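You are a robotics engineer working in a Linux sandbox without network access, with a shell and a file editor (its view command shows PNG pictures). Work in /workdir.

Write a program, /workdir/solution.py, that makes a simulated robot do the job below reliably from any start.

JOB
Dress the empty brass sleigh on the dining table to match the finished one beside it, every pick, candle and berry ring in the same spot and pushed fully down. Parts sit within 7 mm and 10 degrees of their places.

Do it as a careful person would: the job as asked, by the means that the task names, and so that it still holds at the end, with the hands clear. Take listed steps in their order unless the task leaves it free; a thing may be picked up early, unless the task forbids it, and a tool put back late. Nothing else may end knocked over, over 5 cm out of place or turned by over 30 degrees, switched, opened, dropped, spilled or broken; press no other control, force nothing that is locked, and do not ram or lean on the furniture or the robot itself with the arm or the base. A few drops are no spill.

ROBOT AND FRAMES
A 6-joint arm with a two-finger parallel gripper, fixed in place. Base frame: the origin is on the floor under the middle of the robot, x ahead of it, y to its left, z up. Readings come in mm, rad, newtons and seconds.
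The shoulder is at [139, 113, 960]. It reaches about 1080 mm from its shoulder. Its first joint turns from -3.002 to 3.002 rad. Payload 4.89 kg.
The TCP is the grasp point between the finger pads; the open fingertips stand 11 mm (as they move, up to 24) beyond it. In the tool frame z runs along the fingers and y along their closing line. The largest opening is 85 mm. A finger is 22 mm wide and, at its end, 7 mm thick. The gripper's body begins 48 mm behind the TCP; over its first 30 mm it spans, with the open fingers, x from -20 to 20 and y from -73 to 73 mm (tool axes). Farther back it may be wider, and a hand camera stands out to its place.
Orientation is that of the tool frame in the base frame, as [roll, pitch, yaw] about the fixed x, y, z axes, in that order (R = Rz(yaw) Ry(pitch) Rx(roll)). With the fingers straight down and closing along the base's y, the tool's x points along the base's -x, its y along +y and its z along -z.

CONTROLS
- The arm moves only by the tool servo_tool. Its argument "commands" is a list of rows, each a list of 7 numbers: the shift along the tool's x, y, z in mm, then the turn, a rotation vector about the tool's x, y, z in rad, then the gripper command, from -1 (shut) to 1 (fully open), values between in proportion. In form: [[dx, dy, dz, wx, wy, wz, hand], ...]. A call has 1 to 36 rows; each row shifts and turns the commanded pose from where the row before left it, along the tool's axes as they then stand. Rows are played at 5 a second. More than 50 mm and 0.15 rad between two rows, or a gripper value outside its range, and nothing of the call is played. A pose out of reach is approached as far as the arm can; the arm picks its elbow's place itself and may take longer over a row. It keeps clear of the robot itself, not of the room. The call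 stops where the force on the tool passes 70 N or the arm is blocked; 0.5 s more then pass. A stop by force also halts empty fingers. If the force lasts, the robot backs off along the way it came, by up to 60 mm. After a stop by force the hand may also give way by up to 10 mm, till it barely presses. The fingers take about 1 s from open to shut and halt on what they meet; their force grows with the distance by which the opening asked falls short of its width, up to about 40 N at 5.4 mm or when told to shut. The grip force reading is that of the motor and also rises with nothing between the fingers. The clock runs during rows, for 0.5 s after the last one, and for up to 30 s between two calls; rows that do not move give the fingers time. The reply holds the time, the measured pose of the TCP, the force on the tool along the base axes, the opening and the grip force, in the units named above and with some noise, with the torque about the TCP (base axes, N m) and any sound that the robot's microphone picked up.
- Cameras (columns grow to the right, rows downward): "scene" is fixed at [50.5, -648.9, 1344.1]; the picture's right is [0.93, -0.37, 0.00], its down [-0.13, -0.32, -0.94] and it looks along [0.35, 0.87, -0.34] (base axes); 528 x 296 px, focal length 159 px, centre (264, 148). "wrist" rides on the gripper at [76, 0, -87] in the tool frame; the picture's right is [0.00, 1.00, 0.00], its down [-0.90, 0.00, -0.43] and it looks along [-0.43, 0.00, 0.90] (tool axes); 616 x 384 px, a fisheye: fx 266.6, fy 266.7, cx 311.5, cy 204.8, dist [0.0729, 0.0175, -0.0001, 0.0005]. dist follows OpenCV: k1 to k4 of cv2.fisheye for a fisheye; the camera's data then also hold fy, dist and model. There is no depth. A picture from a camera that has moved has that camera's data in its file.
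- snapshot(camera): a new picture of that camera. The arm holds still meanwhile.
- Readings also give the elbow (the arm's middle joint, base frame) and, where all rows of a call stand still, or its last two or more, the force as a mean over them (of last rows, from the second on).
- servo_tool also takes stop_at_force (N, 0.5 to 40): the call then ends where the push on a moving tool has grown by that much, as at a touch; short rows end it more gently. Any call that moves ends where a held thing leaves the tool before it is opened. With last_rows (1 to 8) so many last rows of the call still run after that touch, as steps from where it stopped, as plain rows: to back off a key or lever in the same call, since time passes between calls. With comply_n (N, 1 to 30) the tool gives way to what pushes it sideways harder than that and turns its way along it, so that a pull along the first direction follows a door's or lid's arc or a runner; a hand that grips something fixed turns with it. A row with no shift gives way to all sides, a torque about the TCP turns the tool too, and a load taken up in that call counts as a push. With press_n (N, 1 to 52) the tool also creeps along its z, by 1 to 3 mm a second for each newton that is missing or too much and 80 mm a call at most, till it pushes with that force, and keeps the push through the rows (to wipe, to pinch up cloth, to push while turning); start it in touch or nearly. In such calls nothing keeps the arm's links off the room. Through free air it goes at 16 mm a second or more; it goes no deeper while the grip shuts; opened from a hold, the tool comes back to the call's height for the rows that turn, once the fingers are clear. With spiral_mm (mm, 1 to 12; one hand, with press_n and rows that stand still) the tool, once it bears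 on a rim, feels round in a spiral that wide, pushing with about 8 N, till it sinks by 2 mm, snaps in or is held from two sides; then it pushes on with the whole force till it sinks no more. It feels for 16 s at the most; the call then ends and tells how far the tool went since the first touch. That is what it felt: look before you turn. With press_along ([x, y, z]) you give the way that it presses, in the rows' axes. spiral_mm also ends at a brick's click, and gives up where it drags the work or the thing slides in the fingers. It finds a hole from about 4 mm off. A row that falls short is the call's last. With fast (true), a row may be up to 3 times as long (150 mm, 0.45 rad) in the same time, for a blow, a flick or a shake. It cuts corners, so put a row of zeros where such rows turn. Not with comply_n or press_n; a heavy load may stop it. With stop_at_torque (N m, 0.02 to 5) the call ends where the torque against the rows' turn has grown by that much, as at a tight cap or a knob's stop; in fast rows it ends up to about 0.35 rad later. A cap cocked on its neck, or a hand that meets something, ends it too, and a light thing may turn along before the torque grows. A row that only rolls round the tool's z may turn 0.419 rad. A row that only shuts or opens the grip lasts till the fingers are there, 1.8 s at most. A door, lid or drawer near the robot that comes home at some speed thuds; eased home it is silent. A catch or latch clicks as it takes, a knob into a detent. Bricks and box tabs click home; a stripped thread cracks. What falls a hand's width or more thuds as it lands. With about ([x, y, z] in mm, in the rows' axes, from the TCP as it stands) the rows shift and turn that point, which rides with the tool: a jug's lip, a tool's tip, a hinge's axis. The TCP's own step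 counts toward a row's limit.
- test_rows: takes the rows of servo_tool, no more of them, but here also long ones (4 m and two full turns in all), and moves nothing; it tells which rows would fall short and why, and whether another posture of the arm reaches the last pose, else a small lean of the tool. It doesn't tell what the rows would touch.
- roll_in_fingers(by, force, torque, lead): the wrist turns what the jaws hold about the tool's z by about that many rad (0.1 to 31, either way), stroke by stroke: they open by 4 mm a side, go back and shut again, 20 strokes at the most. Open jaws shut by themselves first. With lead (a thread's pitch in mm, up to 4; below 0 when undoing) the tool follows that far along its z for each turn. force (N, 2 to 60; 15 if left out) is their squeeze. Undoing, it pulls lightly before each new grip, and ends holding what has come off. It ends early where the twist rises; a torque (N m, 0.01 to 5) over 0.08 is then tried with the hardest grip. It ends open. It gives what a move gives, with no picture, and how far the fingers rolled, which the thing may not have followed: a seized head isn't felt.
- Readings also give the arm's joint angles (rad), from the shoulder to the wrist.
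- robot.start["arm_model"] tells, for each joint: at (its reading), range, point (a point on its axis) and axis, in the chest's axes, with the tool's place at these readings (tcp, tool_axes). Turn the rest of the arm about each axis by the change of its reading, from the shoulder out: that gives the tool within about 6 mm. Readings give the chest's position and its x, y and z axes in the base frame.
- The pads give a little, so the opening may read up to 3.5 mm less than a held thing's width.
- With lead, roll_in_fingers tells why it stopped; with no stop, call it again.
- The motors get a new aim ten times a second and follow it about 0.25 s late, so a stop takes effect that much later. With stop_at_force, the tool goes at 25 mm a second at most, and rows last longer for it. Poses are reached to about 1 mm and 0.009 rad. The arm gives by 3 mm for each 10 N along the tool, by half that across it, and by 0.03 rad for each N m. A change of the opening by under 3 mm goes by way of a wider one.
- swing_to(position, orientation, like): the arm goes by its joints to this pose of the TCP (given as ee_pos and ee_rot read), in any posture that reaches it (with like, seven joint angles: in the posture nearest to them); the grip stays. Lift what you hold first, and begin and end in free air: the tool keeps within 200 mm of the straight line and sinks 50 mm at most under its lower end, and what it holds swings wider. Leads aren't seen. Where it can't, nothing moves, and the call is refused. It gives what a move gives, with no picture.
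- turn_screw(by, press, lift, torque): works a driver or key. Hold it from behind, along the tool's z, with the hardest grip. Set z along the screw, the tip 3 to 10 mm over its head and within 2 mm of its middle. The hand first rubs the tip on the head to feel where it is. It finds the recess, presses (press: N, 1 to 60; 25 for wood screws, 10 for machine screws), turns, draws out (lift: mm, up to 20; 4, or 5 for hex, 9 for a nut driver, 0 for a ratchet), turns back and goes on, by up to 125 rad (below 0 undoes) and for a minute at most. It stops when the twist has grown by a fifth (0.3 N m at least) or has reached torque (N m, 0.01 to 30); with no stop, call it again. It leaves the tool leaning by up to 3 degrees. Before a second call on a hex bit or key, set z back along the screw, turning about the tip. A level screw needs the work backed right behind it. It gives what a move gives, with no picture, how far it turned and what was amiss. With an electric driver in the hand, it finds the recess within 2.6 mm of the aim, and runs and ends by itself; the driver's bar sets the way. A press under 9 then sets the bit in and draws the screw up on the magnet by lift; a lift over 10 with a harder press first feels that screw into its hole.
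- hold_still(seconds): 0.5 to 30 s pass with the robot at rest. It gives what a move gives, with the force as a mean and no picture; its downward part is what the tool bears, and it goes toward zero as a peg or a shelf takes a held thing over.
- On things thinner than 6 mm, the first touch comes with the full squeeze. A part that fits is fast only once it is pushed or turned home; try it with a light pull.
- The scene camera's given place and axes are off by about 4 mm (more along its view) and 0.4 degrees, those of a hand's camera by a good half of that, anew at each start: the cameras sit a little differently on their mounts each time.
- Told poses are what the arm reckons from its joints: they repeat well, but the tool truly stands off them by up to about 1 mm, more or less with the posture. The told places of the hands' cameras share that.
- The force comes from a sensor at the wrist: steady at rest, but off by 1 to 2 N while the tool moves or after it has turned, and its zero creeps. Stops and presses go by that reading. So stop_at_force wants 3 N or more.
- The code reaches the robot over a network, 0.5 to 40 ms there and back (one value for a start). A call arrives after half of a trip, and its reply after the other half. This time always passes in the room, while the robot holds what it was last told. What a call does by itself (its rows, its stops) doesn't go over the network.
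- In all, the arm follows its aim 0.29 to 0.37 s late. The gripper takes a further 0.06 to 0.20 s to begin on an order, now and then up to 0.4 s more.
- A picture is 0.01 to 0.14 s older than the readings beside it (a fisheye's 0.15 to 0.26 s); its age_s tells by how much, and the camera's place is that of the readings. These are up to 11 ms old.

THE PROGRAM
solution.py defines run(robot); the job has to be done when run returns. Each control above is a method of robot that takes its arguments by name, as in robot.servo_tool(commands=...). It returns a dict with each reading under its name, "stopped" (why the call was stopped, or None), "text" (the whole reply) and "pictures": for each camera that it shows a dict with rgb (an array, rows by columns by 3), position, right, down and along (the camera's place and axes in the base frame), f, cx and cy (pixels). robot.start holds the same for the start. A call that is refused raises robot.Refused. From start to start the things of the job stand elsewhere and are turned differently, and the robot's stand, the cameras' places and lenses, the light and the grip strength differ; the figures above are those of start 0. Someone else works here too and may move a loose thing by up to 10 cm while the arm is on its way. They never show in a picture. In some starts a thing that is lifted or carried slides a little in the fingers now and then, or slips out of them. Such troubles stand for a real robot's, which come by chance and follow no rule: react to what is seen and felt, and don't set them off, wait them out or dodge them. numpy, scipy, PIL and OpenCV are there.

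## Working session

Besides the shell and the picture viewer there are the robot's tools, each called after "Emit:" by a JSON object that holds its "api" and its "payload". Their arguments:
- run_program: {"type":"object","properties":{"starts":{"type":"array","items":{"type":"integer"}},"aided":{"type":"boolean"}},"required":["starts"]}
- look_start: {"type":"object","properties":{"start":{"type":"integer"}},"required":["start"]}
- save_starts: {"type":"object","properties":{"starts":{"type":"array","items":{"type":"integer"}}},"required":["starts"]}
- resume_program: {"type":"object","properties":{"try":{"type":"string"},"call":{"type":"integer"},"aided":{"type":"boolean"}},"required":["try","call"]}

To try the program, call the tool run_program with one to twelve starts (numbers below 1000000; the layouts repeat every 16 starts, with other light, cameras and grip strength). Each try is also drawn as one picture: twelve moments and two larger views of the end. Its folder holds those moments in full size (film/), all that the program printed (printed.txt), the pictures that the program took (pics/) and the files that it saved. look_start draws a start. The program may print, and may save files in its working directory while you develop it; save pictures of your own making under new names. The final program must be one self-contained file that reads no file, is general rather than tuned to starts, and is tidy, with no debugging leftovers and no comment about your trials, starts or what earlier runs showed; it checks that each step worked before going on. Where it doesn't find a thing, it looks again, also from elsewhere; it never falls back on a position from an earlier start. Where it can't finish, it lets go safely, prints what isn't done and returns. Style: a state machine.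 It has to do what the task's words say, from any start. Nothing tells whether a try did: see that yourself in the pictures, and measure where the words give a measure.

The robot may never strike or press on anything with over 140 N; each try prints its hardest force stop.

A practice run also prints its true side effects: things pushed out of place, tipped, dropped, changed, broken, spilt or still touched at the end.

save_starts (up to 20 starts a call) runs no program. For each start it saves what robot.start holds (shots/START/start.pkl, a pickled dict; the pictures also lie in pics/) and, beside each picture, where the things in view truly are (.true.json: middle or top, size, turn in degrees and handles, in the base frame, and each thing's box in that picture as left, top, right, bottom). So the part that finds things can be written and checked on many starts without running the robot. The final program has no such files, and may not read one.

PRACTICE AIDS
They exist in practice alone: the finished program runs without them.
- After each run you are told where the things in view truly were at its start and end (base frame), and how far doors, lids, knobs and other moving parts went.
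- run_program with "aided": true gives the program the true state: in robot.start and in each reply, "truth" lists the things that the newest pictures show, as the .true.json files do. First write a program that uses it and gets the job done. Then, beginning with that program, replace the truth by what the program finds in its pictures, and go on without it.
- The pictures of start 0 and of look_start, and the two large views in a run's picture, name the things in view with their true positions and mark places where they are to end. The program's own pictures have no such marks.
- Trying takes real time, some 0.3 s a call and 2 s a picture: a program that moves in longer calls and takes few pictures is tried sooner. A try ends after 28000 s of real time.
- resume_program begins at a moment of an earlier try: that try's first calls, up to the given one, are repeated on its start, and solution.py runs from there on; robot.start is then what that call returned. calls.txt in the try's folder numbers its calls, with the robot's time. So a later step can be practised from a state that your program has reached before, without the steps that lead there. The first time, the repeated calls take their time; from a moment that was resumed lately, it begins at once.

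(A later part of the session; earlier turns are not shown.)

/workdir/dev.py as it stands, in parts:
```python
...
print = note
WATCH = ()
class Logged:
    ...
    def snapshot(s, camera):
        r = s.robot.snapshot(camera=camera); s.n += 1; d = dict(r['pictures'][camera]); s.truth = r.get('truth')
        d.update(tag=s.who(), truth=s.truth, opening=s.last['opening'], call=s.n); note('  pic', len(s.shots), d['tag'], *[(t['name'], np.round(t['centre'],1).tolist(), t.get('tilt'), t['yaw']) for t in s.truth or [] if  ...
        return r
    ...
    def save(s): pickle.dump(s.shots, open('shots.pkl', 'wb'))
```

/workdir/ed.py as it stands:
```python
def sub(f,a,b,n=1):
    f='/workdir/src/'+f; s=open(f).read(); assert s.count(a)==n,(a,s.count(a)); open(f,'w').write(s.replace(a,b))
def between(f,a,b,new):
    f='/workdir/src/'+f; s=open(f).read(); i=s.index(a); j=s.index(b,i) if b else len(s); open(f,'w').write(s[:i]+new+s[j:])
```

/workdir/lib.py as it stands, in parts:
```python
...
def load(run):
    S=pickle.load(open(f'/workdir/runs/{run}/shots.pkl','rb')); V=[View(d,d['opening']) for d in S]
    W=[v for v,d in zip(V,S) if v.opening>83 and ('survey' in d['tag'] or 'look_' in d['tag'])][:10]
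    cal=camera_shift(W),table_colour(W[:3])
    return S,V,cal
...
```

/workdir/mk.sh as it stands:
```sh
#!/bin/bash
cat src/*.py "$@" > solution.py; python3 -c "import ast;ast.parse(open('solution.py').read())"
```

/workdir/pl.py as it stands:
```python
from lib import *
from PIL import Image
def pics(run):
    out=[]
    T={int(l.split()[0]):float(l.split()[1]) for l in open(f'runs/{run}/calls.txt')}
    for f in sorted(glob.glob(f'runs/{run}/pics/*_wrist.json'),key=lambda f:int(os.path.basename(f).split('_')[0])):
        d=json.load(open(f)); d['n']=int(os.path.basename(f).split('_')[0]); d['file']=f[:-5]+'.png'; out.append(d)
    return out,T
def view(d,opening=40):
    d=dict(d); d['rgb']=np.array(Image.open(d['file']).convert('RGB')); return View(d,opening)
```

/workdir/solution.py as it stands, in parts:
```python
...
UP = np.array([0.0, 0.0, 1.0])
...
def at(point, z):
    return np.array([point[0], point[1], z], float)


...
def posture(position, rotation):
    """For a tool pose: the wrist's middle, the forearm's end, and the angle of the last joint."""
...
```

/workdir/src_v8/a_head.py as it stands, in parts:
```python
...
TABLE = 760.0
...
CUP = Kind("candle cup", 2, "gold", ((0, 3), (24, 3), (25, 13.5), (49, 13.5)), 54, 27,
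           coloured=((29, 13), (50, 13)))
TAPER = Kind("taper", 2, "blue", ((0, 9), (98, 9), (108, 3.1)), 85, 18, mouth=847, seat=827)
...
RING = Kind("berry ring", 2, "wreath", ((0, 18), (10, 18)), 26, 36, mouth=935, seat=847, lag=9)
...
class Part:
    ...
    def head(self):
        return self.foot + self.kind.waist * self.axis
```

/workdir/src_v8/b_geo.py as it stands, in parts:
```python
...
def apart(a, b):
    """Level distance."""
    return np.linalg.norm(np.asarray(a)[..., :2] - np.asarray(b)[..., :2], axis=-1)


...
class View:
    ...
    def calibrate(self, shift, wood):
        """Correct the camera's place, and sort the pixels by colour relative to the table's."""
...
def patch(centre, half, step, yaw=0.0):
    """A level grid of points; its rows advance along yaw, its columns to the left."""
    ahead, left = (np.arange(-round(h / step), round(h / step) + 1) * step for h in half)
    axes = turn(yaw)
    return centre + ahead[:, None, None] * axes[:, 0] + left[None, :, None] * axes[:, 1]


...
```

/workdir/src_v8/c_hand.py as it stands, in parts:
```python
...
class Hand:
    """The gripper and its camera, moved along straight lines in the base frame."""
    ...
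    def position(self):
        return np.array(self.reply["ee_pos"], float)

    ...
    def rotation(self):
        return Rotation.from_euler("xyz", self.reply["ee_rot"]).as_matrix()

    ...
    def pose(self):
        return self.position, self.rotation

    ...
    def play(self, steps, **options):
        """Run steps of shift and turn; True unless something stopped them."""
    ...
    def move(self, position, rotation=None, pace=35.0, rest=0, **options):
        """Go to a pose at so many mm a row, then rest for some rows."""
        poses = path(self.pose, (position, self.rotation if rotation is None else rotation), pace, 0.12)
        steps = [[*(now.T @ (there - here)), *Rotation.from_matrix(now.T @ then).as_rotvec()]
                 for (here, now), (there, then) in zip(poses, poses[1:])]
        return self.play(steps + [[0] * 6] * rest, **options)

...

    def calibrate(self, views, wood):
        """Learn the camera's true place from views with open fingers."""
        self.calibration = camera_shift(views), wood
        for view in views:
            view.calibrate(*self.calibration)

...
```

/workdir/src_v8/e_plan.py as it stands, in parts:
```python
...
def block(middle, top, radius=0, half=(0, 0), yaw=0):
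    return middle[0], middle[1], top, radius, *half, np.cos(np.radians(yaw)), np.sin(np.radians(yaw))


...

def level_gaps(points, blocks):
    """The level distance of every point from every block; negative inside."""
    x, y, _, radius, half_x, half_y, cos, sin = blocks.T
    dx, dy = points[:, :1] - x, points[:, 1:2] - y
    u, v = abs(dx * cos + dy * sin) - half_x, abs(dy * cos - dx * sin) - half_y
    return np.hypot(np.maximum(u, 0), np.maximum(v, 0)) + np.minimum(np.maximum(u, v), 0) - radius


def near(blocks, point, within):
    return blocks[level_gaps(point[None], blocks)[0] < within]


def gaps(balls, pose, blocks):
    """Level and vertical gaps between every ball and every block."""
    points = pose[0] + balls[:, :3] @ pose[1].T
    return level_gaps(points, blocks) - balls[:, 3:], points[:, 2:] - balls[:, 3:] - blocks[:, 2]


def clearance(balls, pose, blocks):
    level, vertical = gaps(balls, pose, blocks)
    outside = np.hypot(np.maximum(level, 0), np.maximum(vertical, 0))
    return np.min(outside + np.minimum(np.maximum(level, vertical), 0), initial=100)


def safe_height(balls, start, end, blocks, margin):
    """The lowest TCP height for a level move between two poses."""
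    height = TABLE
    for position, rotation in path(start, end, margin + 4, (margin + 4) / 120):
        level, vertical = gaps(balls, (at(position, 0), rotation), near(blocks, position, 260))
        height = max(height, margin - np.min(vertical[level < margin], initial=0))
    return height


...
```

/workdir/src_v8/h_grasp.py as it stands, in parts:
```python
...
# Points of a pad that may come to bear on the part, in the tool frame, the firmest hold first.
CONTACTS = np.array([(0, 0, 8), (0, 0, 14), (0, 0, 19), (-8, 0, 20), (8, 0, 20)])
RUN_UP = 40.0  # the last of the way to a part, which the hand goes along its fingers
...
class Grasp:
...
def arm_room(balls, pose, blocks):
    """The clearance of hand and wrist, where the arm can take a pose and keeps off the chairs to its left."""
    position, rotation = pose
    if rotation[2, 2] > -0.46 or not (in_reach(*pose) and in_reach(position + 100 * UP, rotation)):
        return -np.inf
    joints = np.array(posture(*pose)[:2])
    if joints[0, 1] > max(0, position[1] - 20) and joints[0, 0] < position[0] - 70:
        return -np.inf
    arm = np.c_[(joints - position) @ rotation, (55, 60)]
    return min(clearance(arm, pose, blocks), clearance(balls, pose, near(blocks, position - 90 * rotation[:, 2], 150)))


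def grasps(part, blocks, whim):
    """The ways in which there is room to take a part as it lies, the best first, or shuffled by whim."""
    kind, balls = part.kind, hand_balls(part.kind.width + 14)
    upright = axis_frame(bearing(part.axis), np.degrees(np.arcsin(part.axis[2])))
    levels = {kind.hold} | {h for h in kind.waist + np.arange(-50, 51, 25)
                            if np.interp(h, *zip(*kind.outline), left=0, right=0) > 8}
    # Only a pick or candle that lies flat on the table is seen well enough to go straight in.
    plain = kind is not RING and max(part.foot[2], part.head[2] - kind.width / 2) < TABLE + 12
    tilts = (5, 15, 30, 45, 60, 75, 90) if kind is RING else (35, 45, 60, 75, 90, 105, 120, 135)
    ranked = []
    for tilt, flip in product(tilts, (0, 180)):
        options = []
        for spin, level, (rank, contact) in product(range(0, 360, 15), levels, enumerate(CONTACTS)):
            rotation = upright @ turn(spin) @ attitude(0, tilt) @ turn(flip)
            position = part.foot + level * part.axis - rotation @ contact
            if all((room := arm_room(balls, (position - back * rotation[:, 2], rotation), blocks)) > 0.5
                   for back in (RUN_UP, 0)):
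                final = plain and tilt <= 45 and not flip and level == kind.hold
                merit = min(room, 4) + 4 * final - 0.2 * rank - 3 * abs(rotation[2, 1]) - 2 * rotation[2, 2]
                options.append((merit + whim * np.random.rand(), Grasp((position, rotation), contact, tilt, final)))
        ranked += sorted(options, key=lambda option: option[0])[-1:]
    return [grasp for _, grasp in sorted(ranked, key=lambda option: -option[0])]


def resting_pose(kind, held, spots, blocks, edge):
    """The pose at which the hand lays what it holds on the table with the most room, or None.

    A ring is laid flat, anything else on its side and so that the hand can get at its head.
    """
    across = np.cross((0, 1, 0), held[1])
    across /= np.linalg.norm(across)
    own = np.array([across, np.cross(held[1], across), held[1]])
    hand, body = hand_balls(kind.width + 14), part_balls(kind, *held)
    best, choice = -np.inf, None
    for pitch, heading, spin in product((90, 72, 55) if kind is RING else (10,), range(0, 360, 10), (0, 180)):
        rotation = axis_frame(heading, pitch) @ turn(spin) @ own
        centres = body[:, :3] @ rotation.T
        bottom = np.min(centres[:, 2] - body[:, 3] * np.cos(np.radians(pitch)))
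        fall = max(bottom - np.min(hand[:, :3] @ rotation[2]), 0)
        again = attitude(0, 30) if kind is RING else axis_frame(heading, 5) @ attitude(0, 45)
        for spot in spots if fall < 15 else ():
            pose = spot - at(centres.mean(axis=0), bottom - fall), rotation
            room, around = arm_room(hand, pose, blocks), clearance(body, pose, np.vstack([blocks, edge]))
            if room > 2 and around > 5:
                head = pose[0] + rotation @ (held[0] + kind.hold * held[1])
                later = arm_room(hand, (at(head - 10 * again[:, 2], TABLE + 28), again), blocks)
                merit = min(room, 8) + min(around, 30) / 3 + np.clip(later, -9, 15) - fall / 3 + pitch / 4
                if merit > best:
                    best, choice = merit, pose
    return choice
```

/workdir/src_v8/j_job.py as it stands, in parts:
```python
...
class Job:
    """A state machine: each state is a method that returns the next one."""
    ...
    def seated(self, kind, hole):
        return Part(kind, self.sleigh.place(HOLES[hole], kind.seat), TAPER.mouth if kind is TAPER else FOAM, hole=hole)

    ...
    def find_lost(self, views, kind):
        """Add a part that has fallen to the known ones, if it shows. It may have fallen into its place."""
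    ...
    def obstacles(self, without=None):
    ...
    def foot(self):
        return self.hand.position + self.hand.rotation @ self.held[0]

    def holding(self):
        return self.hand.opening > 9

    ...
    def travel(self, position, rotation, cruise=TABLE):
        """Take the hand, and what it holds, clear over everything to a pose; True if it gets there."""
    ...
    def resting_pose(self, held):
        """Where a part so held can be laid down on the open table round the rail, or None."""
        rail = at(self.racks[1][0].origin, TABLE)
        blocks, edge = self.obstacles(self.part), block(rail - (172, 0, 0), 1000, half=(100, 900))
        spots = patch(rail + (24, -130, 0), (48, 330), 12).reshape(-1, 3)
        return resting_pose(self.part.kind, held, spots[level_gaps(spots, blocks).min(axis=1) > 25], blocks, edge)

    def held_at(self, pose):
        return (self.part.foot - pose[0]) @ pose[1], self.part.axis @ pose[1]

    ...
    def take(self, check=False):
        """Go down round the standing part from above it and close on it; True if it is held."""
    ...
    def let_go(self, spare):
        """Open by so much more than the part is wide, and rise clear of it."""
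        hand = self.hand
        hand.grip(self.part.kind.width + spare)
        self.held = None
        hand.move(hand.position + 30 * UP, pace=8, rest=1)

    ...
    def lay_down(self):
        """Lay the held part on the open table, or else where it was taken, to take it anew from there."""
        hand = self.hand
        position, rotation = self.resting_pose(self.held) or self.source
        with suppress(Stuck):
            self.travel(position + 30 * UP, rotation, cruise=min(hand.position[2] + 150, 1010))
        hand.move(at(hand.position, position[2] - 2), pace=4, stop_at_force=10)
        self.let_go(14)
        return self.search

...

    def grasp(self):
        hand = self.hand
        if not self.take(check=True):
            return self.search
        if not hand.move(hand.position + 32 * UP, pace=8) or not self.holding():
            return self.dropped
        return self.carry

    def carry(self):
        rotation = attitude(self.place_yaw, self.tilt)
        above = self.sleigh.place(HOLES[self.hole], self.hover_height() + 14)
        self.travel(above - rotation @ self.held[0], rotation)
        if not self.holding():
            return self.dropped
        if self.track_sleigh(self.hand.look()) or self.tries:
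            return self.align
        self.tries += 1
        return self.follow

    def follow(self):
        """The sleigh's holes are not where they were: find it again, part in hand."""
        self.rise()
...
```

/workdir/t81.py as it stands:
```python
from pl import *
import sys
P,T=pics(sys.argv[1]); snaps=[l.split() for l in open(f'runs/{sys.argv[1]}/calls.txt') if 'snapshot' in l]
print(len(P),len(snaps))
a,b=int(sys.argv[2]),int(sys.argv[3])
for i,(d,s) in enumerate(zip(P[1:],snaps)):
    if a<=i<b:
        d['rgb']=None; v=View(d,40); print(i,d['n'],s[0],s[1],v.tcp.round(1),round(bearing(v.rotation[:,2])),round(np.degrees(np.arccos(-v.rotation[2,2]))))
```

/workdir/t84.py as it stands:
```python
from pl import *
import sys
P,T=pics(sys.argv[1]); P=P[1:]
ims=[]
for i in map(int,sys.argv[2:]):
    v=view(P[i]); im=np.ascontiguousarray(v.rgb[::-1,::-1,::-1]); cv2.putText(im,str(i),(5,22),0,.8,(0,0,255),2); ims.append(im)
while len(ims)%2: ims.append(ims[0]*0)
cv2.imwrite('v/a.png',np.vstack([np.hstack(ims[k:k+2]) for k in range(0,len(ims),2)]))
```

Emit:
{"api": "resume_program", "payload": {"try": "030_start204", "call": 294, "aided": true}}

```text
start 204: the program ran to its end; ended at 470 s after 9 calls; force stops 0; side effects: sl cone is still touched; picture: runs/033_start204/film.png
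truly, at the start (base frame, mm): brass sleigh middle [838.0, -239.0, 822.0], turned -85.0 degrees; poinsettia pick middle [692.0, 130.0, 797.0], turned -89.0 degrees; poinsettia pick middle [694.0, 50.0, 797.0], turned -89.0 degrees; berry spike middle [767.0, 165.0, 835.0], turned -89.0 degrees; berry spike middle [770.0, 16.0, 835.0], turned -89.0 degrees; snowy fir pick middle [842.0, 167.0, 842.0], turned -89.0 degrees; short taper middle [768.0, 91.0, 819.0], turned -89.0 degrees; short taper middle [843.0, 93.0, 819.0], turned -89.0 degrees; snowy fir pick middle [846.0, 17.0, 842.0], turned -89.0 degrees; candle cup middle [720.0, -83.0, 790.0], turned -90.0 degrees; candle cup middle [720.0, -150.0, 790.0], turned -90.0 degrees; cone pick middle [720.0, -217.0, 804.0], turned -90.0 degrees; ball pick middle [720.0, -284.0, 800.0], turned -90.0 degrees; ball pick middle [720.0, -351.0, 800.0], turned -90.0 degrees; reindeer pick middle [720.0, -419.0, 813.0], turned -90.0 degrees; berry ring middle [756.0, -496.0, 765.0], turned -100.0 degrees
truly, at the end (base frame, mm): brass sleigh middle [838.0, -238.0, 822.0], turned -85.0 degrees; poinsettia pick middle [694.0, 50.0, 797.0], turned -89.0 degrees; berry spike middle [863.0, -208.0, 868.0], turned -126.0 degrees; berry spike middle [870.0, -258.0, 868.0], turned -112.0 degrees; snowy fir pick middle [855.0, -116.0, 874.0], turned -69.0 degrees; short taper middle [872.0, -304.0, 881.0], turned -107.0 degrees; short taper middle [859.0, -161.0, 881.0], turned -97.0 degrees; snowy fir pick middle [876.0, -355.0, 875.0], turned -157.0 degrees; candle cup middle [872.0, -305.0, 822.0], turned -83.0 degrees; cone pick middle [720.0, -213.0, 836.0], turned -90.0 degrees; ball pick middle [720.0, -282.0,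 800.0], turned -90.0 degrees; ball pick middle [720.0, -349.0, 800.0], turned -90.0 degrees; reindeer pick middle [821.0, -359.0, 846.0], turned -84.0 degrees; berry ring middle [857.0, -161.0, 852.0], turned -113.0 degrees; pick rail middle [720.0, -248.0, 772.0], turned -90.0 degrees; pick block middle [768.0, 91.0, 774.0], turned -89.0 degrees
[ 715.7 -212.1  827.7] 35.3 None [-0.5, 0.3, 0.8] [0.01, 0.04, -0.02] [('cone', [720.0, -213.0, 805.0], 3, -90.0), ('ball', [720.0, -281.0, 800.0], 0, -90.0)]
[ 715.4 -211.9  835.4] 35.3 None [0.1, -0.2, -0.2] [0.01, 0.02, 0.01] [('cone', [720.0, -213.0, 812.0], 3, -90.0), ('ball', [720.0, -282.0, 800.0], 0, -90.0)]
[ 715.3 -211.8  843.7] 35.3 None [0.0, 0.1, -0.6] [-0.02, -0.02, -0.02] [('cone', [720.0, -213.0, 820.0], 3, -90.0), ('ball', [720.0, -282.0, 800.0], 0, -90.0)]
[ 715.5 -211.8  851.6] 35.3 None [-0.2, 0.3, -0.2] [-0.05, -0.05, -0.04] [('cone', [720.0, -213.0, 828.0], 3, -90.0), ('ball', [720.0, -282.0, 800.0], 0, -90.0)]
[ 715.3 -211.8  859.5] 35.3 None [-0.4, 0.2, -0.3] [-0.03, -0.05, -0.03] [('cone', [720.0, -213.0, 836.0], 3, -90.0), ('ball', [720.0, -282.0, 800.0], 0, -90.0)]
```

```bash
cd /workdir; cat > x9.py <<'E'
def run(robot):
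    r=Logged(robot); h=Hand(r); h.command=-1.0
    def st():
        r.snapshot('wrist'); return [(t['name'][:4],np.round(t['centre'],1).tolist(),t.get('tilt'),t['yaw']) for t in r.truth if t['name'][:4] in ('cone','ball','pick') and t['centre'][1]>-300]
    def say(): builtins.print(h.position,h.opening,h.reply['stopped'],h.reply['wrist_force'],h.reply['wrist_torque'],st())
    say(); h.play([[0]*6]*3); say(); builtins.print(h.reply['text'][-200:])
    r.save()
E
./mk.sh dev.py x3.py x9.py
```

```text
(no output)
```

Emit:
{"api": "resume_program", "payload": {"try": "030_start204", "call": 295, "aided": true}}

```text
start 204: the program ran to its end; ended at 466 s after 3 calls; force stops 0; side effects: sl cone is still touched; picture: runs/034_start204/film.png
truly, at the start (base frame, mm): brass sleigh middle [838.0, -239.0, 822.0], turned -85.0 degrees; poinsettia pick middle [692.0, 130.0, 797.0], turned -89.0 degrees; poinsettia pick middle [694.0, 50.0, 797.0], turned -89.0 degrees; berry spike middle [767.0, 165.0, 835.0], turned -89.0 degrees; berry spike middle [770.0, 16.0, 835.0], turned -89.0 degrees; snowy fir pick middle [842.0, 167.0, 842.0], turned -89.0 degrees; short taper middle [768.0, 91.0, 819.0], turned -89.0 degrees; short taper middle [843.0, 93.0, 819.0], turned -89.0 degrees; snowy fir pick middle [846.0, 17.0, 842.0], turned -89.0 degrees; candle cup middle [720.0, -83.0, 790.0], turned -90.0 degrees; candle cup middle [720.0, -150.0, 790.0], turned -90.0 degrees; cone pick middle [720.0, -217.0, 804.0], turned -90.0 degrees; ball pick middle [720.0, -284.0, 800.0], turned -90.0 degrees; ball pick middle [720.0, -351.0, 800.0], turned -90.0 degrees; reindeer pick middle [720.0, -419.0, 813.0], turned -90.0 degrees; berry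 ring middle [756.0, -496.0, 765.0], turned -100.0 degrees
truly, at the end (base frame, mm): brass sleigh middle [838.0, -238.0, 822.0], turned -85.0 degrees; poinsettia pick middle [694.0, 50.0, 797.0], turned -89.0 degrees; berry spike middle [863.0, -208.0, 868.0], turned -126.0 degrees; berry spike middle [870.0, -258.0, 868.0], turned -112.0 degrees; snowy fir pick middle [855.0, -116.0, 874.0], turned -69.0 degrees; short taper middle [872.0, -304.0, 881.0], turned -107.0 degrees; short taper middle [859.0, -161.0, 881.0], turned -97.0 degrees; snowy fir pick middle [876.0, -355.0, 875.0], turned -157.0 degrees; candle cup middle [872.0, -305.0, 822.0], turned -83.0 degrees; cone pick middle [720.0, -213.0, 836.0], turned -90.0 degrees; ball pick middle [708.0, -282.0, 823.0], turned -98.0 degrees; ball pick middle [699.0, -348.0, 819.0], turned -98.0 degrees; reindeer pick middle [821.0, -359.0, 846.0], turned -84.0 degrees; berry ring middle [857.0, -161.0, 852.0], turned -113.0 degrees; pick rail middle [716.0, -247.0, 798.0], turned -98.0 degrees; pick block middle [768.0, 91.0, 774.0], turned -89.0 degrees
[ 715.3 -212.3  859.4] 35.3 None [-0.2, -0.4, -3.6] [0.17, -0.03, 0.02] [('cone', [720.0, -213.0, 836.0], 3, -90.0), ('ball', [714.0, -283.0, 825.0], 5, -94.0), ('pick', [718.0, -248.0, 799.0], 4, -94.0), ('pick', [768.0, 91.0, 774.0], 0, -89.0)]
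[ 715.6 -212.1  859.2] 35.3 None [-0.1, 0.1, -3.5] [0.1, -0.01, -0.01] [('cone', [720.0, -213.0, 836.0], 3, -90.0), ('ball', [708.0, -282.0, 823.0], 7, -98.0), ('pick', [716.0, -247.0, 798.0], 5, -98.0), ('pick', [768.0, 91.0, 774.0], 0, -89.0)]
546]
elbow: [241.0, -118.9, 1326.0]
joints allow a turn about the tool's z of: [3.491, -2.443]
chest position: [0.0, -0.1, 959.9]
chest axes: [[1.0, 0.0, -0.0001], [0.0, 1.0, 0.0], [0.0001, 0.0, 1.0]]
```

```bash
cd /workdir; python3 t81.py 030_start207 113 200 | awk '{printf "%s %s %s; ", $1,$3,$4}'; python3 t84.py 030_start207 117 118 132 133 147 148 162 163
```

```text
181  ; 113 416 659.2; 114 422 669.4; 115 424 671.5; 116 426 673.4; 117 433 682.4; 118 435 685.3; 119 437 688.0; 120 439 690.5; 121 441 692.6; 122 443 694.5; 123 445 696.4; 124 447 698.5; 125 449 700.1; 126 451 701.8; 127 453 703.7; 128 455 705.6; 129 457 708.5; 130 459 710.4; 131 461 712.1; 132 483 790.0; 133 485 792.6; 134 487 795.3; 135 489 797.8; 136 491 799.9; 137 493 801.8; 138 495 803.7; 139 497 805.8; 140 499 807.5; 141 501 809.2; 142 503 811.0; 143 505 812.9; 144 507 815.8; 145 509 817.7; 146 511 819.4; 147 533 905.7; 148 535 908.4; 149 537 911.0; 150 539 913.5; 151 541 915.6; 152 543 917.5; 153 545 919.5; 154 547 921.6; 155 549 923.4; 156 551 925.0; 157 553 926.9; 158 555 928.9; 159 557 931.7; 160 559 933.6; 161 561 935.3; 162 566 961.6; 163 568 964.3; 164 570 967.0; 165 572 969.5; 166 574 971.6; 167 576 973.5; 168 578 975.4; 169 580 977.5; 170 582 979.2; 171 584 980.9; 172 586 982.8; 173 588 984.9; 174 590 987.8; 175 592 989.7; 176 594 991.4; 177 599 1015.6; 178 601 1017.7; 179 603 1019.6; 
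```

View /workdir/v/a.png

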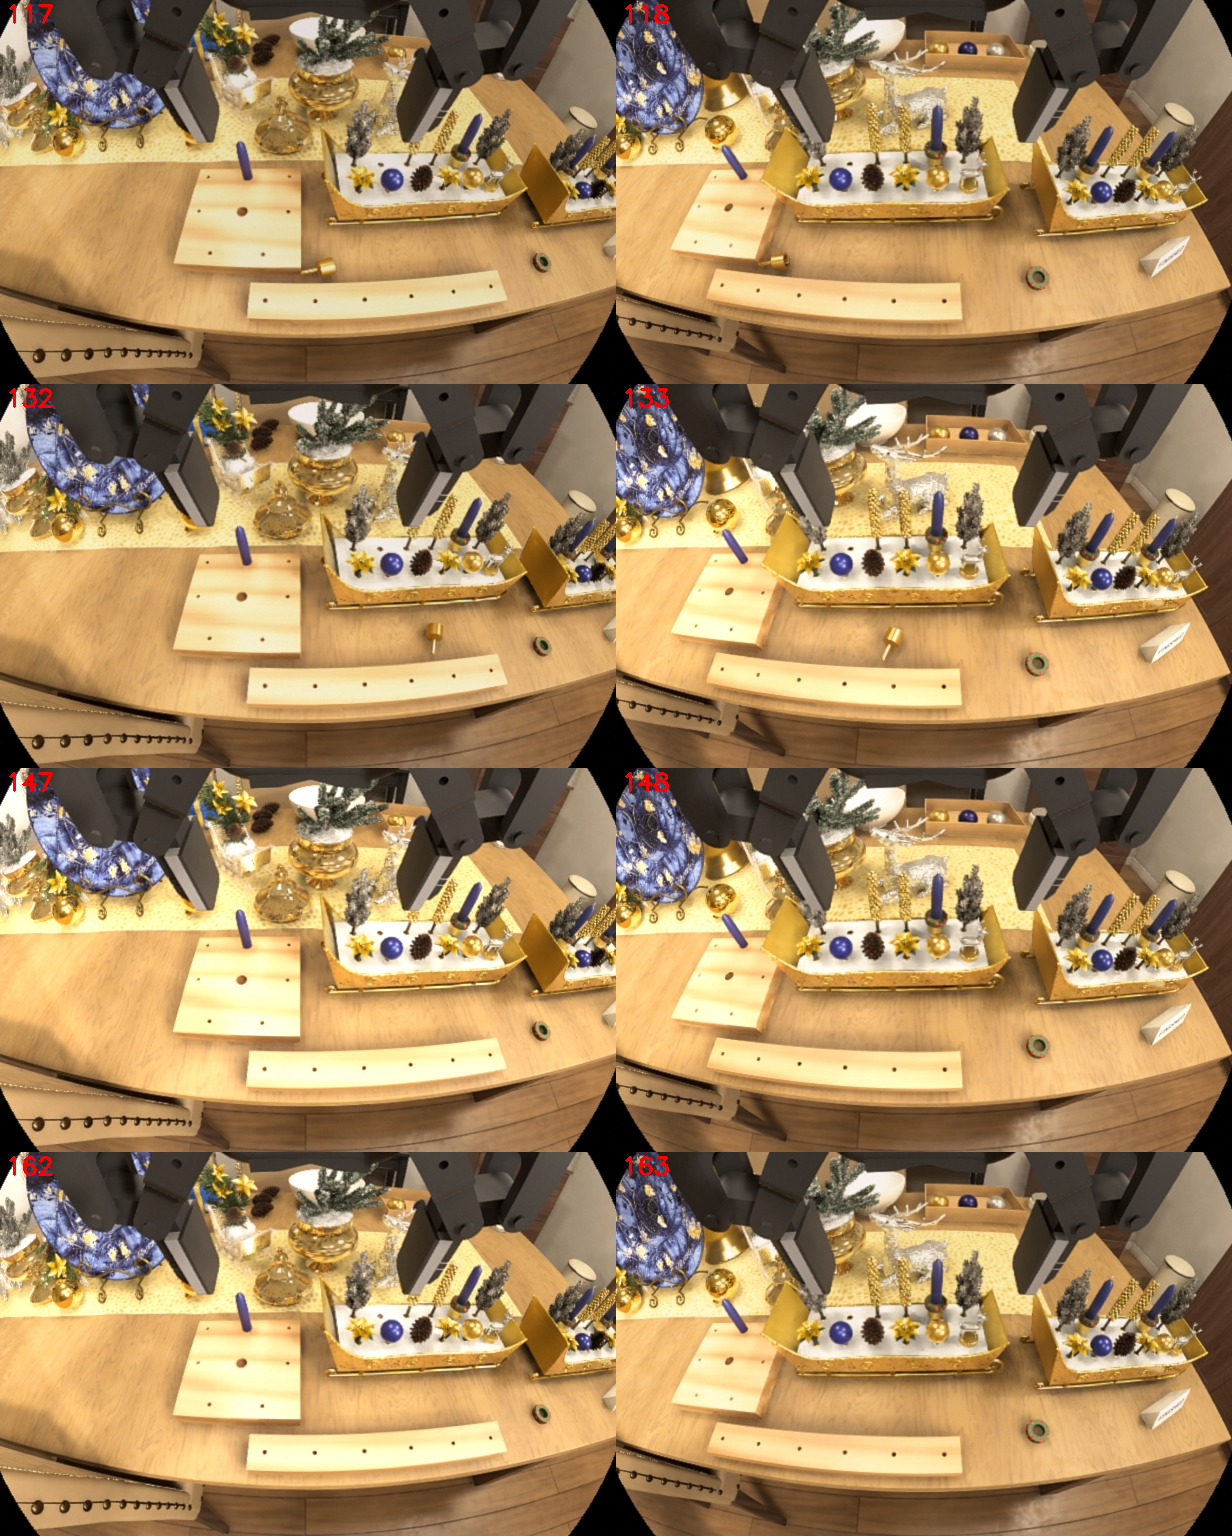

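```bash
cd /workdir; sed -n 511,533p runs/030_start207/calls.txt | tr '\n' ';'; cat > x9.py <<'E'
def run(robot):
    r=Logged(robot); h=Hand(r); h.command=-1.0
    def st():
        r.snapshot('wrist'); return [(t['name'][:4],np.round(t['centre'],1).tolist(),t.get('tilt'),t['yaw']) for t in r.truth if 'cup' in t['name']]
    def say(): builtins.print(h.position,h.rotation.round(2).T.tolist(),h.opening,h.reply['stopped'],h.reply['wrist_force'],st())
    say(); builtins.print(h.reply.keys())
    r.save()
E
./mk.sh dev.py x3.py x9.py
```

```text
511 819.4 s snapshot;512 850.9 s servo_tool;513 852.5 s servo_tool;514 853.7 s servo_tool;515 855.6 s servo_tool;516 857.9 s servo_tool;517 860.5 s servo_tool;518 861.7 s servo_tool;519 864.5 s servo_tool;520 866.2 s servo_tool;521 868.6 s servo_tool;522 881.8 s servo_tool;523 882.5 s servo_tool;524 890.3 s servo_tool;525 893.4 s servo_tool;526 895.2 s servo_tool;527 896.8 s servo_tool;528 898.7 s servo_tool;529 899.9 s servo_tool;530 901.6 s servo_tool;531 903.4 s servo_tool;532 905.6 s servo_tool;533 905.7 s snapshot;
```

Emit:
{"api": "resume_program", "payload": {"try": "030_start207", "call": 525, "aided": true}}

```text
start 207: the program ran to its end; ended at 893 s after 1 calls; force stops 0; side effects: sl cup on the floor; picture: runs/035_start207/film.png
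truly, at the start (base frame, mm): brass sleigh middle [830.0, -253.0, 822.0], turned -88.0 degrees; poinsettia pick middle [707.0, 94.0, 797.0], turned -89.0 degrees; poinsettia pick middle [708.0, 14.0, 797.0], turned -89.0 degrees; berry spike middle [782.0, 129.0, 835.0], turned -89.0 degrees; berry spike middle [783.0, -21.0, 835.0], turned -89.0 degrees; snowy fir pick middle [857.0, 129.0, 842.0], turned -89.0 degrees; short taper middle [782.0, 55.0, 819.0], turned -89.0 degrees; snowy fir pick middle [859.0, -20.0, 842.0], turned -89.0 degrees; candle cup middle [641.0, 6.0, 790.0], turned -90.0 degrees; candle cup middle [641.0, -61.0, 790.0], turned -90.0 degrees; cone pick middle [641.0, -128.0, 804.0], turned -90.0 degrees; ball pick middle [641.0, -195.0, 800.0], turned -90.0 degrees; ball pick middle [642.0, -262.0, 800.0], turned -90.0 degrees; reindeer pick middle [642.0, -331.0, 813.0], turned -90.0 degrees; berry ring middle [674.0, -475.0, 765.0], turned -78.0 degrees; berry ring middle [691.0, -560.0, 765.0], turned 47.0 degrees
truly, at the end (base frame, mm): brass sleigh middle [830.0, -253.0, 822.0], turned -88.0 degrees; poinsettia pick middle [798.0, -131.0, 830.0], turned -89.0 degrees; poinsettia pick middle [802.0, -275.0, 830.0], turned -89.0 degrees; berry spike middle [859.0, -227.0, 868.0], turned -127.0 degrees; berry spike middle [858.0, -273.0, 868.0], turned -113.0 degrees; snowy fir pick middle [854.0, -129.0, 874.0], turned -111.0 degrees; short taper middle [860.0, -322.0, 881.0], turned -125.0 degrees; snowy fir pick middle [860.0, -370.0, 875.0], turned 177.0 degrees; candle cup middle [860.0, -321.0, 822.0], turned -120.0 degrees; ball pick middle [799.0, -178.0, 832.0], turned -36.0 degrees; ball pick middle [803.0, -322.0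, 832.0], turned -151.0 degrees; reindeer pick middle [805.0, -372.0, 846.0], turned -89.0 degrees; berry ring middle [674.0, -475.0, 765.0], turned -78.0 degrees; berry ring middle [859.0, -321.0, 852.0], turned 77.0 degrees; pick rail middle [641.0, -162.0, 772.0], turned -90.0 degrees; pick block middle [782.0, 55.0, 774.0], turned -89.0 degrees
[ 714.7 -253.7  790.8] [[-0.95, 0.28, -0.09], [0.28, 0.96, 0.0], [0.09, -0.02, -1.0]] 0.0 None [0.4, -0.6, -0.3] [('cand', [860.0, -321.0, 822.0], 0, -120.0), ('cand', [447.0, -476.0, 13.0], 90, 150.0)]
dict_keys(['stopped', 'text', 't', 'ee_pos', 'ee_rot', 'wrist_force', 'wrist_torque', 'opening', 'grip_force', 'joint angles', 'elbow', "joints allow a turn about the tool's z of", 'chest position', 'chest axes', 'truth', 'pictures', 'arm_model'])
```

Emit:
{"api": "resume_program", "payload": {"try": "030_start207", "call": 521, "aided": true}}

```text
start 207: the program ran to its end; ended at 869 s after 1 calls; force stops 0; side effects: sl cup is still touched; picture: runs/036_start207/film.png
truly, at the start (base frame, mm): brass sleigh middle [830.0, -253.0, 822.0], turned -88.0 degrees; poinsettia pick middle [707.0, 94.0, 797.0], turned -89.0 degrees; poinsettia pick middle [708.0, 14.0, 797.0], turned -89.0 degrees; berry spike middle [782.0, 129.0, 835.0], turned -89.0 degrees; berry spike middle [783.0, -21.0, 835.0], turned -89.0 degrees; snowy fir pick middle [857.0, 129.0, 842.0], turned -89.0 degrees; short taper middle [782.0, 55.0, 819.0], turned -89.0 degrees; snowy fir pick middle [859.0, -20.0, 842.0], turned -89.0 degrees; candle cup middle [641.0, 6.0, 790.0], turned -90.0 degrees; candle cup middle [641.0, -61.0, 790.0], turned -90.0 degrees; cone pick middle [641.0, -128.0, 804.0], turned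 -90.0 degrees; ball pick middle [641.0, -195.0, 800.0], turned -90.0 degrees; ball pick middle [642.0, -262.0, 800.0], turned -90.0 degrees; reindeer pick middle [642.0, -331.0, 813.0], turned -90.0 degrees; berry ring middle [674.0, -475.0, 765.0], turned -78.0 degrees; berry ring middle [691.0, -560.0, 765.0], turned 47.0 degrees
truly, at the end (base frame, mm): brass sleigh middle [830.0, -253.0, 822.0], turned -88.0 degrees; poinsettia pick middle [798.0, -131.0, 830.0], turned -89.0 degrees; poinsettia pick middle [802.0, -275.0, 830.0], turned -89.0 degrees; berry spike middle [859.0, -227.0, 868.0], turned -127.0 degrees; berry spike middle [858.0, -273.0, 868.0], turned -113.0 degrees; snowy fir pick middle [854.0, -129.0, 874.0], turned -111.0 degrees; short taper middle [860.0, -322.0, 881.0], turned -125.0 degrees; short taper middle [857.0, 56.0, 819.0], turned -89.0 degrees; snowy fir pick middle [860.0, -370.0, 875.0], turned 177.0 degrees; candle cup middle [860.0, -321.0, 822.0], turned -120.0 degrees; candle cup middle [705.0, -251.0, 813.0], turned -108.0 degrees; cone pick middle [801.0, -227.0, 836.0], turned -96.0 degrees; ball pick middle [799.0, -178.0, 832.0], turned -36.0 degrees; ball pick middle [803.0, -322.0, 832.0], turned -151.0 degrees; reindeer pick middle [805.0, -372.0, 846.0], turned -89.0 degrees; berry ring middle [674.0, -475.0, 765.0], turned -78.0 degrees
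[ 716.2 -254.3  834.1] [[-0.95, 0.28, -0.09], [0.28, 0.96, 0.0], [0.09, -0.02, -1.0]] 26.0 None [0.1, 0.0, -1.0] [('cand', [860.0, -321.0, 822.0], 0, -120.0), ('cand', [705.0, -251.0, 813.0], 90, -108.0)]
dict_keys(['stopped', 'text', 't', 'ee_pos', 'ee_rot', 'wrist_force', 'wrist_torque', 'opening', 'grip_force', 'joint angles', 'elbow', "joints allow a turn about the tool's z of", 'chest position', 'chest axes', 'truth', 'pictures', 'arm_model'])
```

```bash
cd /workdir; cat > st.py <<'E'
from pl import *
import io
class _U(pickle.Unpickler):
    def persistent_load(s, k): return globals()[k]
def thaw(b): return _U(io.BytesIO(b)).load()
def job_at(run,n,name=None):
    before,saved=pickle.load(open(f'/workdir/runs/{run}/states.pkl','rb'))
    blob=[x for x in saved if x[0]==n and name in (None,x[1])][-1][2]
    d,cmd,cal,reply=thaw(blob)
    class R: start=reply
    j=Job(R); j.__dict__.update(d); j.hand.calibration=cal; j.before=[v.calibrate(*cal) for v in thaw(before)]
    return j
E
cat > t85.py <<'E'
from st import *
import time
j=job_at('031_start207',33); P,_=pics('030_start207'); P=P[1:]
j.parts=[j.seated(k,h) for k,h in j.plan if h!=10]+[p for p in j.parts if p.kind is TAPER and p.foot[0]>820]+[p for p in j.parts if p.kind is RING and p.foot[1]>-500]
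base=list(j.parts)
for first in (117,132):
    j.parts=list(base); V=[view(d,85).calibrate(*j.hand.calibration) for d in P[first:first+15]]
    j.find_lost(V,CUP); part=j.part=j.parts[-1]; print(part.head,part.axis)
    table = block(j.racks[1][0].origin + (380, 0, 0), TABLE - 2.5, half=(500, 1000))
    t=time.time(); ways=grasps(part,np.vstack([near(j.obstacles(part), part.head, 330), table]),0); print(time.time()-t)
    for w in ways[:5]:
        t=time.time(); held=j.held_at(w.pose); r=j.resting_pose(held)
        print(w.tilt,w.final,w.pose[1][:,2],w.pose[1][:,0],'->',r and (r[0],r[1]@held[1]),round(time.time()-t))
E
python3 t85.py
```

```text
[694.92 -78.02 780.19] [ 0.02 -0.96 -0.29]
1.2982685565948486
135 False [-0.34 -0.51 -0.79] [ 0.37 -0.85  0.38] -> (array([ 615.94, -570.78,  793.4 ]), array([0.49, 0.85, 0.17])) 8
[ 717.8  -254.93  775.13] [ 0.95 -0.27  0.15]
1.6953198909759521
90 False [ 0.14 -0.04 -0.99] [-0.95  0.27 -0.15] -> (array([ 620.62, -622.67,  789.17]), array([0.49, 0.85, 0.17])) 13
90 False [ 0.14 -0.04 -0.99] [ 0.95 -0.27  0.15] -> (array([ 620.62, -622.67,  789.17]), array([0.49, 0.85, 0.17])) 13
105 False [ 0.38 -0.11 -0.92] [-0.88  0.25 -0.4 ] -> (array([ 618.88, -625.69,  788.07]), array([0.49, 0.85, 0.17])) 12
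105 False [ 0.38 -0.11 -0.92] [ 0.88 -0.25  0.4 ] -> (array([ 618.88, -625.69,  788.07]), array([0.49, 0.85, 0.17])) 12
75 False [-0.11  0.03 -0.99] [-0.96  0.27  0.11] -> (array([ 622.67, -619.13,  794.31]), array([0.49, 0.85, 0.17])) 13
```

```bash
cd /workdir; cat > e.py <<'E'
from ed import *
sub('c_hand.py','''    def calibrate(self, views, wood):''','''    def load(self):
        """The weight that the tool bears, as a mean over a short rest."""
        self.reply = self.robot.hold_still(seconds=0.8)
        return -self.reply["wrist_force"][2]

    def calibrate(self, views, wood):''')
between('j_job.py','    def grasp(self):','    def carry(self):','''    def grasp(self):
        """Take the part and draw it out of its slot. A stem that binds there brings its rack up too."""
        hand = self.hand
        idle = hand.load()
        if not self.take(check=True):
            return self.search
        for lift in (8, 24):
            if not hand.move(hand.position + lift * UP, pace=8) or not self.holding():
                return self.dropped
            if hand.load() > idle + 1.3:
                return self.put_back
        return self.carry

    def put_back(self):
        """Set down the rack that hangs on the part, to take the part in another way."""
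        print(f"The {self.part.kind.name} binds in its slot.")
        self.hand.move(self.source[0], pace=3, stop_at_force=10)
        self.let_go(16)
        return self.choose

''')
sub('e_plan.py','''def level_gaps(points, blocks):''','''def arm_balls(pose):
    """The wrist and the forearm's end."""
    return np.c_[(np.array(posture(*pose)[:2]) - pose[0]) @ pose[1], (55, 60)]


def level_gaps(points, blocks):''')
sub('e_plan.py','''        level, vertical = gaps(balls, (at(position, 0), rotation), near(blocks, position, 260))
        height = max(height, margin - np.min(vertical[level < margin], initial=0))
''','''        for body, close in ((balls, near(blocks, position, 260)), (arm_balls((position, rotation)), blocks)):
            level, vertical = gaps(body, (at(position, 0), rotation), close)
            height = max(height, margin - np.min(vertical[level < margin], initial=0))
''')
sub('h_grasp.py','''    joints = np.array(posture(*pose)[:2])
    if joints[0, 1] > max(0, position[1] - 20) and joints[0, 0] < position[0] - 70:
        return -np.inf
    arm = np.c_[(joints - position) @ rotation, (55, 60)]
    return min(clearance(arm, pose, blocks), clearance(balls, pose, near(blocks, position - 90 * rotation[:, 2], 150)))
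''','''    wrist = posture(*pose)[0]
    if wrist[1] > max(0, position[1] - 20) and wrist[0] < position[0] - 70:
        return -np.inf
    close = near(blocks, position - 90 * rotation[:, 2], 150)
    return min(clearance(arm_balls(pose), pose, blocks), clearance(balls, pose, close))
''')
E
python3 e.py; cat ed.py; grep -n "hold_still" -r runs/*/solution.py | head -2
```

```text
def sub(f,a,b,n=1):
    f='/workdir/src/'+f; s=open(f).read(); assert s.count(a)==n,(a,s.count(a)); open(f,'w').write(s.replace(a,b))
def between(f,a,b,new):
    f='/workdir/src/'+f; s=open(f).read(); i=s.index(a); j=s.index(b,i) if b else len(s); open(f,'w').write(s[:i]+new+s[j:])
runs/007_start9/solution.py:148:    for k in range(2): a.r=robot.hold_still(seconds=1); a.log('hold')
```

```bash
cd /workdir; cat > e.py <<'E'
from ed import *
sub('j_job.py','''            if not hand.move(hand.position + lift * UP, pace=8) or not self.holding():
                return self.dropped
            if hand.load() > idle + 1.3:
                return self.put_back
''','''            lifted, load = hand.move(hand.position + lift * UP, pace=8), hand.load()
            if not (lifted and self.holding()):
                return self.dropped
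            if load > idle + 1.3:
                return self.put_back
''')
sub('j_job.py','''            self.travel(position + 30 * UP, rotation, cruise=min(hand.position[2] + 150, 1010))
''','''            self.travel(position + 25 * UP, rotation)
        if not self.holding():
            return self.dropped
''')
sub('j_job.py','''        spots = patch(rail + (24, -130, 0), (48, 330), 12).reshape(-1, 3)
        return resting_pose(self.part.kind, held, spots[level_gaps(spots, blocks).min(axis=1) > 25], blocks, edge)
''','''        spots = patch(rail + (48, -130, 0), (72, 330), 12).reshape(-1, 3)
        spots = spots[level_gaps(spots, blocks).min(axis=1) > 25]
        # It is best carried no farther than need be, and not near the table's edge.
        merits = (spots[:, 0] - rail[0]) / 12 - apart(spots, self.part.head) / 60
        return resting_pose(self.part.kind, held, list(zip(spots, merits)), blocks, edge)
''')
sub('h_grasp.py','''CONTACTS = np.array([(0, 0, 8), (0, 0, 14), (0, 0, 19), (-8, 0, 20), (8, 0, 20)])''',
'''CONTACTS = np.array([(0, 0, 8), (0, 0, 11), (0, 0, 14), (0, 0, 17), (-3, 0, 19), (3, 0, 19), (-6, 0, 19), (6, 0, 19),
                     (-8, 0, 20), (8, 0, 20)])''')
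sub('h_grasp.py','''        options = []
        for spin, level, (rank, contact) in product(range(0, 360, 15), levels, enumerate(CONTACTS)):
''','''        options, spins = [], zip(range(0, 360, 15), whim * np.random.rand(24))
        for (spin, luck), level, (rank, contact) in product(spins, levels, enumerate(CONTACTS)):
''')
sub('h_grasp.py','''                options.append((merit + whim * np.random.rand(), Grasp((position, rotation), contact, tilt, final)))
''','''                options.append((merit + luck, Grasp((position, rotation), contact, tilt, final)))
''')
sub('h_grasp.py','''    """The pose at which the hand lays what it holds on the table with the most room, or None.

    A ring is laid flat, anything else on its side and so that the hand can get at its head.
''','''    """The pose at which the hand best lays what it holds on one of some spots, each with its merit; or None.

    A ring is laid flat, anything else on its side and so that the hand can get at its head.
''')
sub('h_grasp.py','''        for spot in spots if fall < 15 else ():''','''        for spot, merit in spots if fall < 15 else ():''')
sub('h_grasp.py','''                merit = min(room, 8) + min(around, 30) / 3 + np.clip(later, -9, 15) - fall / 3 + pitch / 4
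''','''                merit += min(room, 8) + min(around, 30) / 3 + 2 * np.clip(later, -9, 10) - fall / 3 + pitch / 4
''')
E
python3 e.py; python3 t85.py
```

```text
[694.92 -78.02 780.19] [ 0.02 -0.96 -0.29]
2.417910099029541
135 False [-0.34 -0.51 -0.79] [ 0.37 -0.85  0.38] -> (array([ 677.73, -397.87,  793.4 ]), array([-0.17, -0.97,  0.17])) 11
[ 717.8  -254.93  775.13] [ 0.95 -0.27  0.15]
3.1365745067596436
90 False [ 0.14 -0.04 -0.99] [-0.95  0.27 -0.15] -> (array([ 696.62, -394.02,  786.21]), array([-0.63, -0.75,  0.17])) 19
90 False [ 0.14 -0.04 -0.99] [ 0.95 -0.27  0.15] -> (array([ 706.14, -401.74,  786.21]), array([-0.97, -0.17,  0.17])) 18
105 False [ 0.38 -0.11 -0.92] [-0.88  0.25 -0.4 ] -> (array([ 688.16, -391.51,  788.07]), array([-0.34, -0.93,  0.17])) 14
105 False [ 0.38 -0.11 -0.92] [ 0.88 -0.25  0.4 ] -> (array([ 686.79, -402.56,  788.07]), array([-0.75, -0.63,  0.17])) 15
75 False [-0.11  0.03 -0.99] [-0.96  0.27  0.11] -> (array([ 707.28, -381.5 ,  794.57]), array([-0.75, -0.63,  0.17])) 14
```

```bash
cd /workdir; cat > xl.py <<'E'
RESUME='031_start204'; AT=(301,'carry'); LIMIT=50; WATCH=('cone','sleigh')
E
./mk.sh dev.py x3.py xl.py
```

```text
(no output)
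```

Emit:
{"api": "resume_program", "payload": {"try": "030_start204", "call": 298, "aided": true}}

```text
start 204: the program ran to its end; ended at 544 s after 60 calls; force stops 0; side effects: sl navy on the floor; sl gold on the floor; picture: runs/037_start204/film.png
truly, at the start (base frame, mm): brass sleigh middle [838.0, -239.0, 822.0], turned -85.0 degrees; poinsettia pick middle [692.0, 130.0, 797.0], turned -89.0 degrees; poinsettia pick middle [694.0, 50.0, 797.0], turned -89.0 degrees; berry spike middle [767.0, 165.0, 835.0], turned -89.0 degrees; berry spike middle [770.0, 16.0, 835.0], turned -89.0 degrees; snowy fir pick middle [842.0, 167.0, 842.0], turned -89.0 degrees; short taper middle [768.0, 91.0, 819.0], turned -89.0 degrees; short taper middle [843.0, 93.0, 819.0], turned -89.0 degrees; snowy fir pick middle [846.0, 17.0, 842.0], turned -89.0 degrees; candle cup middle [720.0, -83.0, 790.0], turned -90.0 degrees; candle cup middle [720.0, -150.0, 790.0], turned -90.0 degrees; cone pick middle [720.0, -217.0, 804.0], turned -90.0 degrees; ball pick middle [720.0, -284.0, 800.0], turned -90.0 degrees; ball pick middle [720.0, -351.0, 800.0], turned -90.0 degrees; reindeer pick middle [720.0, -419.0, 813.0], turned -90.0 degrees; berry ring middle [756.0, -496.0, 765.0], turned -100.0 degrees
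truly, at the end (base frame, mm): brass sleigh middle [848.0, -238.0, 822.0], turned -86.0 degrees; berry spike middle [875.0, -208.0, 868.0], turned -127.0 degrees; berry spike middle [879.0, -259.0, 868.0], turned -112.0 degrees; snowy fir pick middle [868.0, -116.0, 874.0], turned -70.0 degrees; short taper middle [881.0, -305.0, 881.0], turned -108.0 degrees; short taper middle [870.0, -161.0, 881.0], turned -98.0 degrees; snowy fir pick middle [886.0, -355.0, 875.0], turned -158.0 degrees; candle cup middle [871.0, -162.0, 822.0], turned -98.0 degrees; candle cup middle [881.0, -305.0, 822.0], turned -84.0 degrees; cone pick middle [823.0, -213.0, 845.0], turned -92.0 degrees; ball pick middle [208.0, -777.0, 13.0], turned 52.0 degrees; ball pick middle [317.0, -239.0, 13.0], turned 54.0 degrees; reindeer pick middle [830.0, -359.0, 846.0], turned -105.0 degrees; berry ring middle [870.0, -161.0, 852.0], turned -113.0 degrees; berry ring middle [881.0, -304.0, 852.0], turned -172.0 degrees; finished centerpiece middle [874.0, -645.0, 856.0], turned -88.0 degrees
FAILED KeyboardInterrupt() blue ball 4 sear
```

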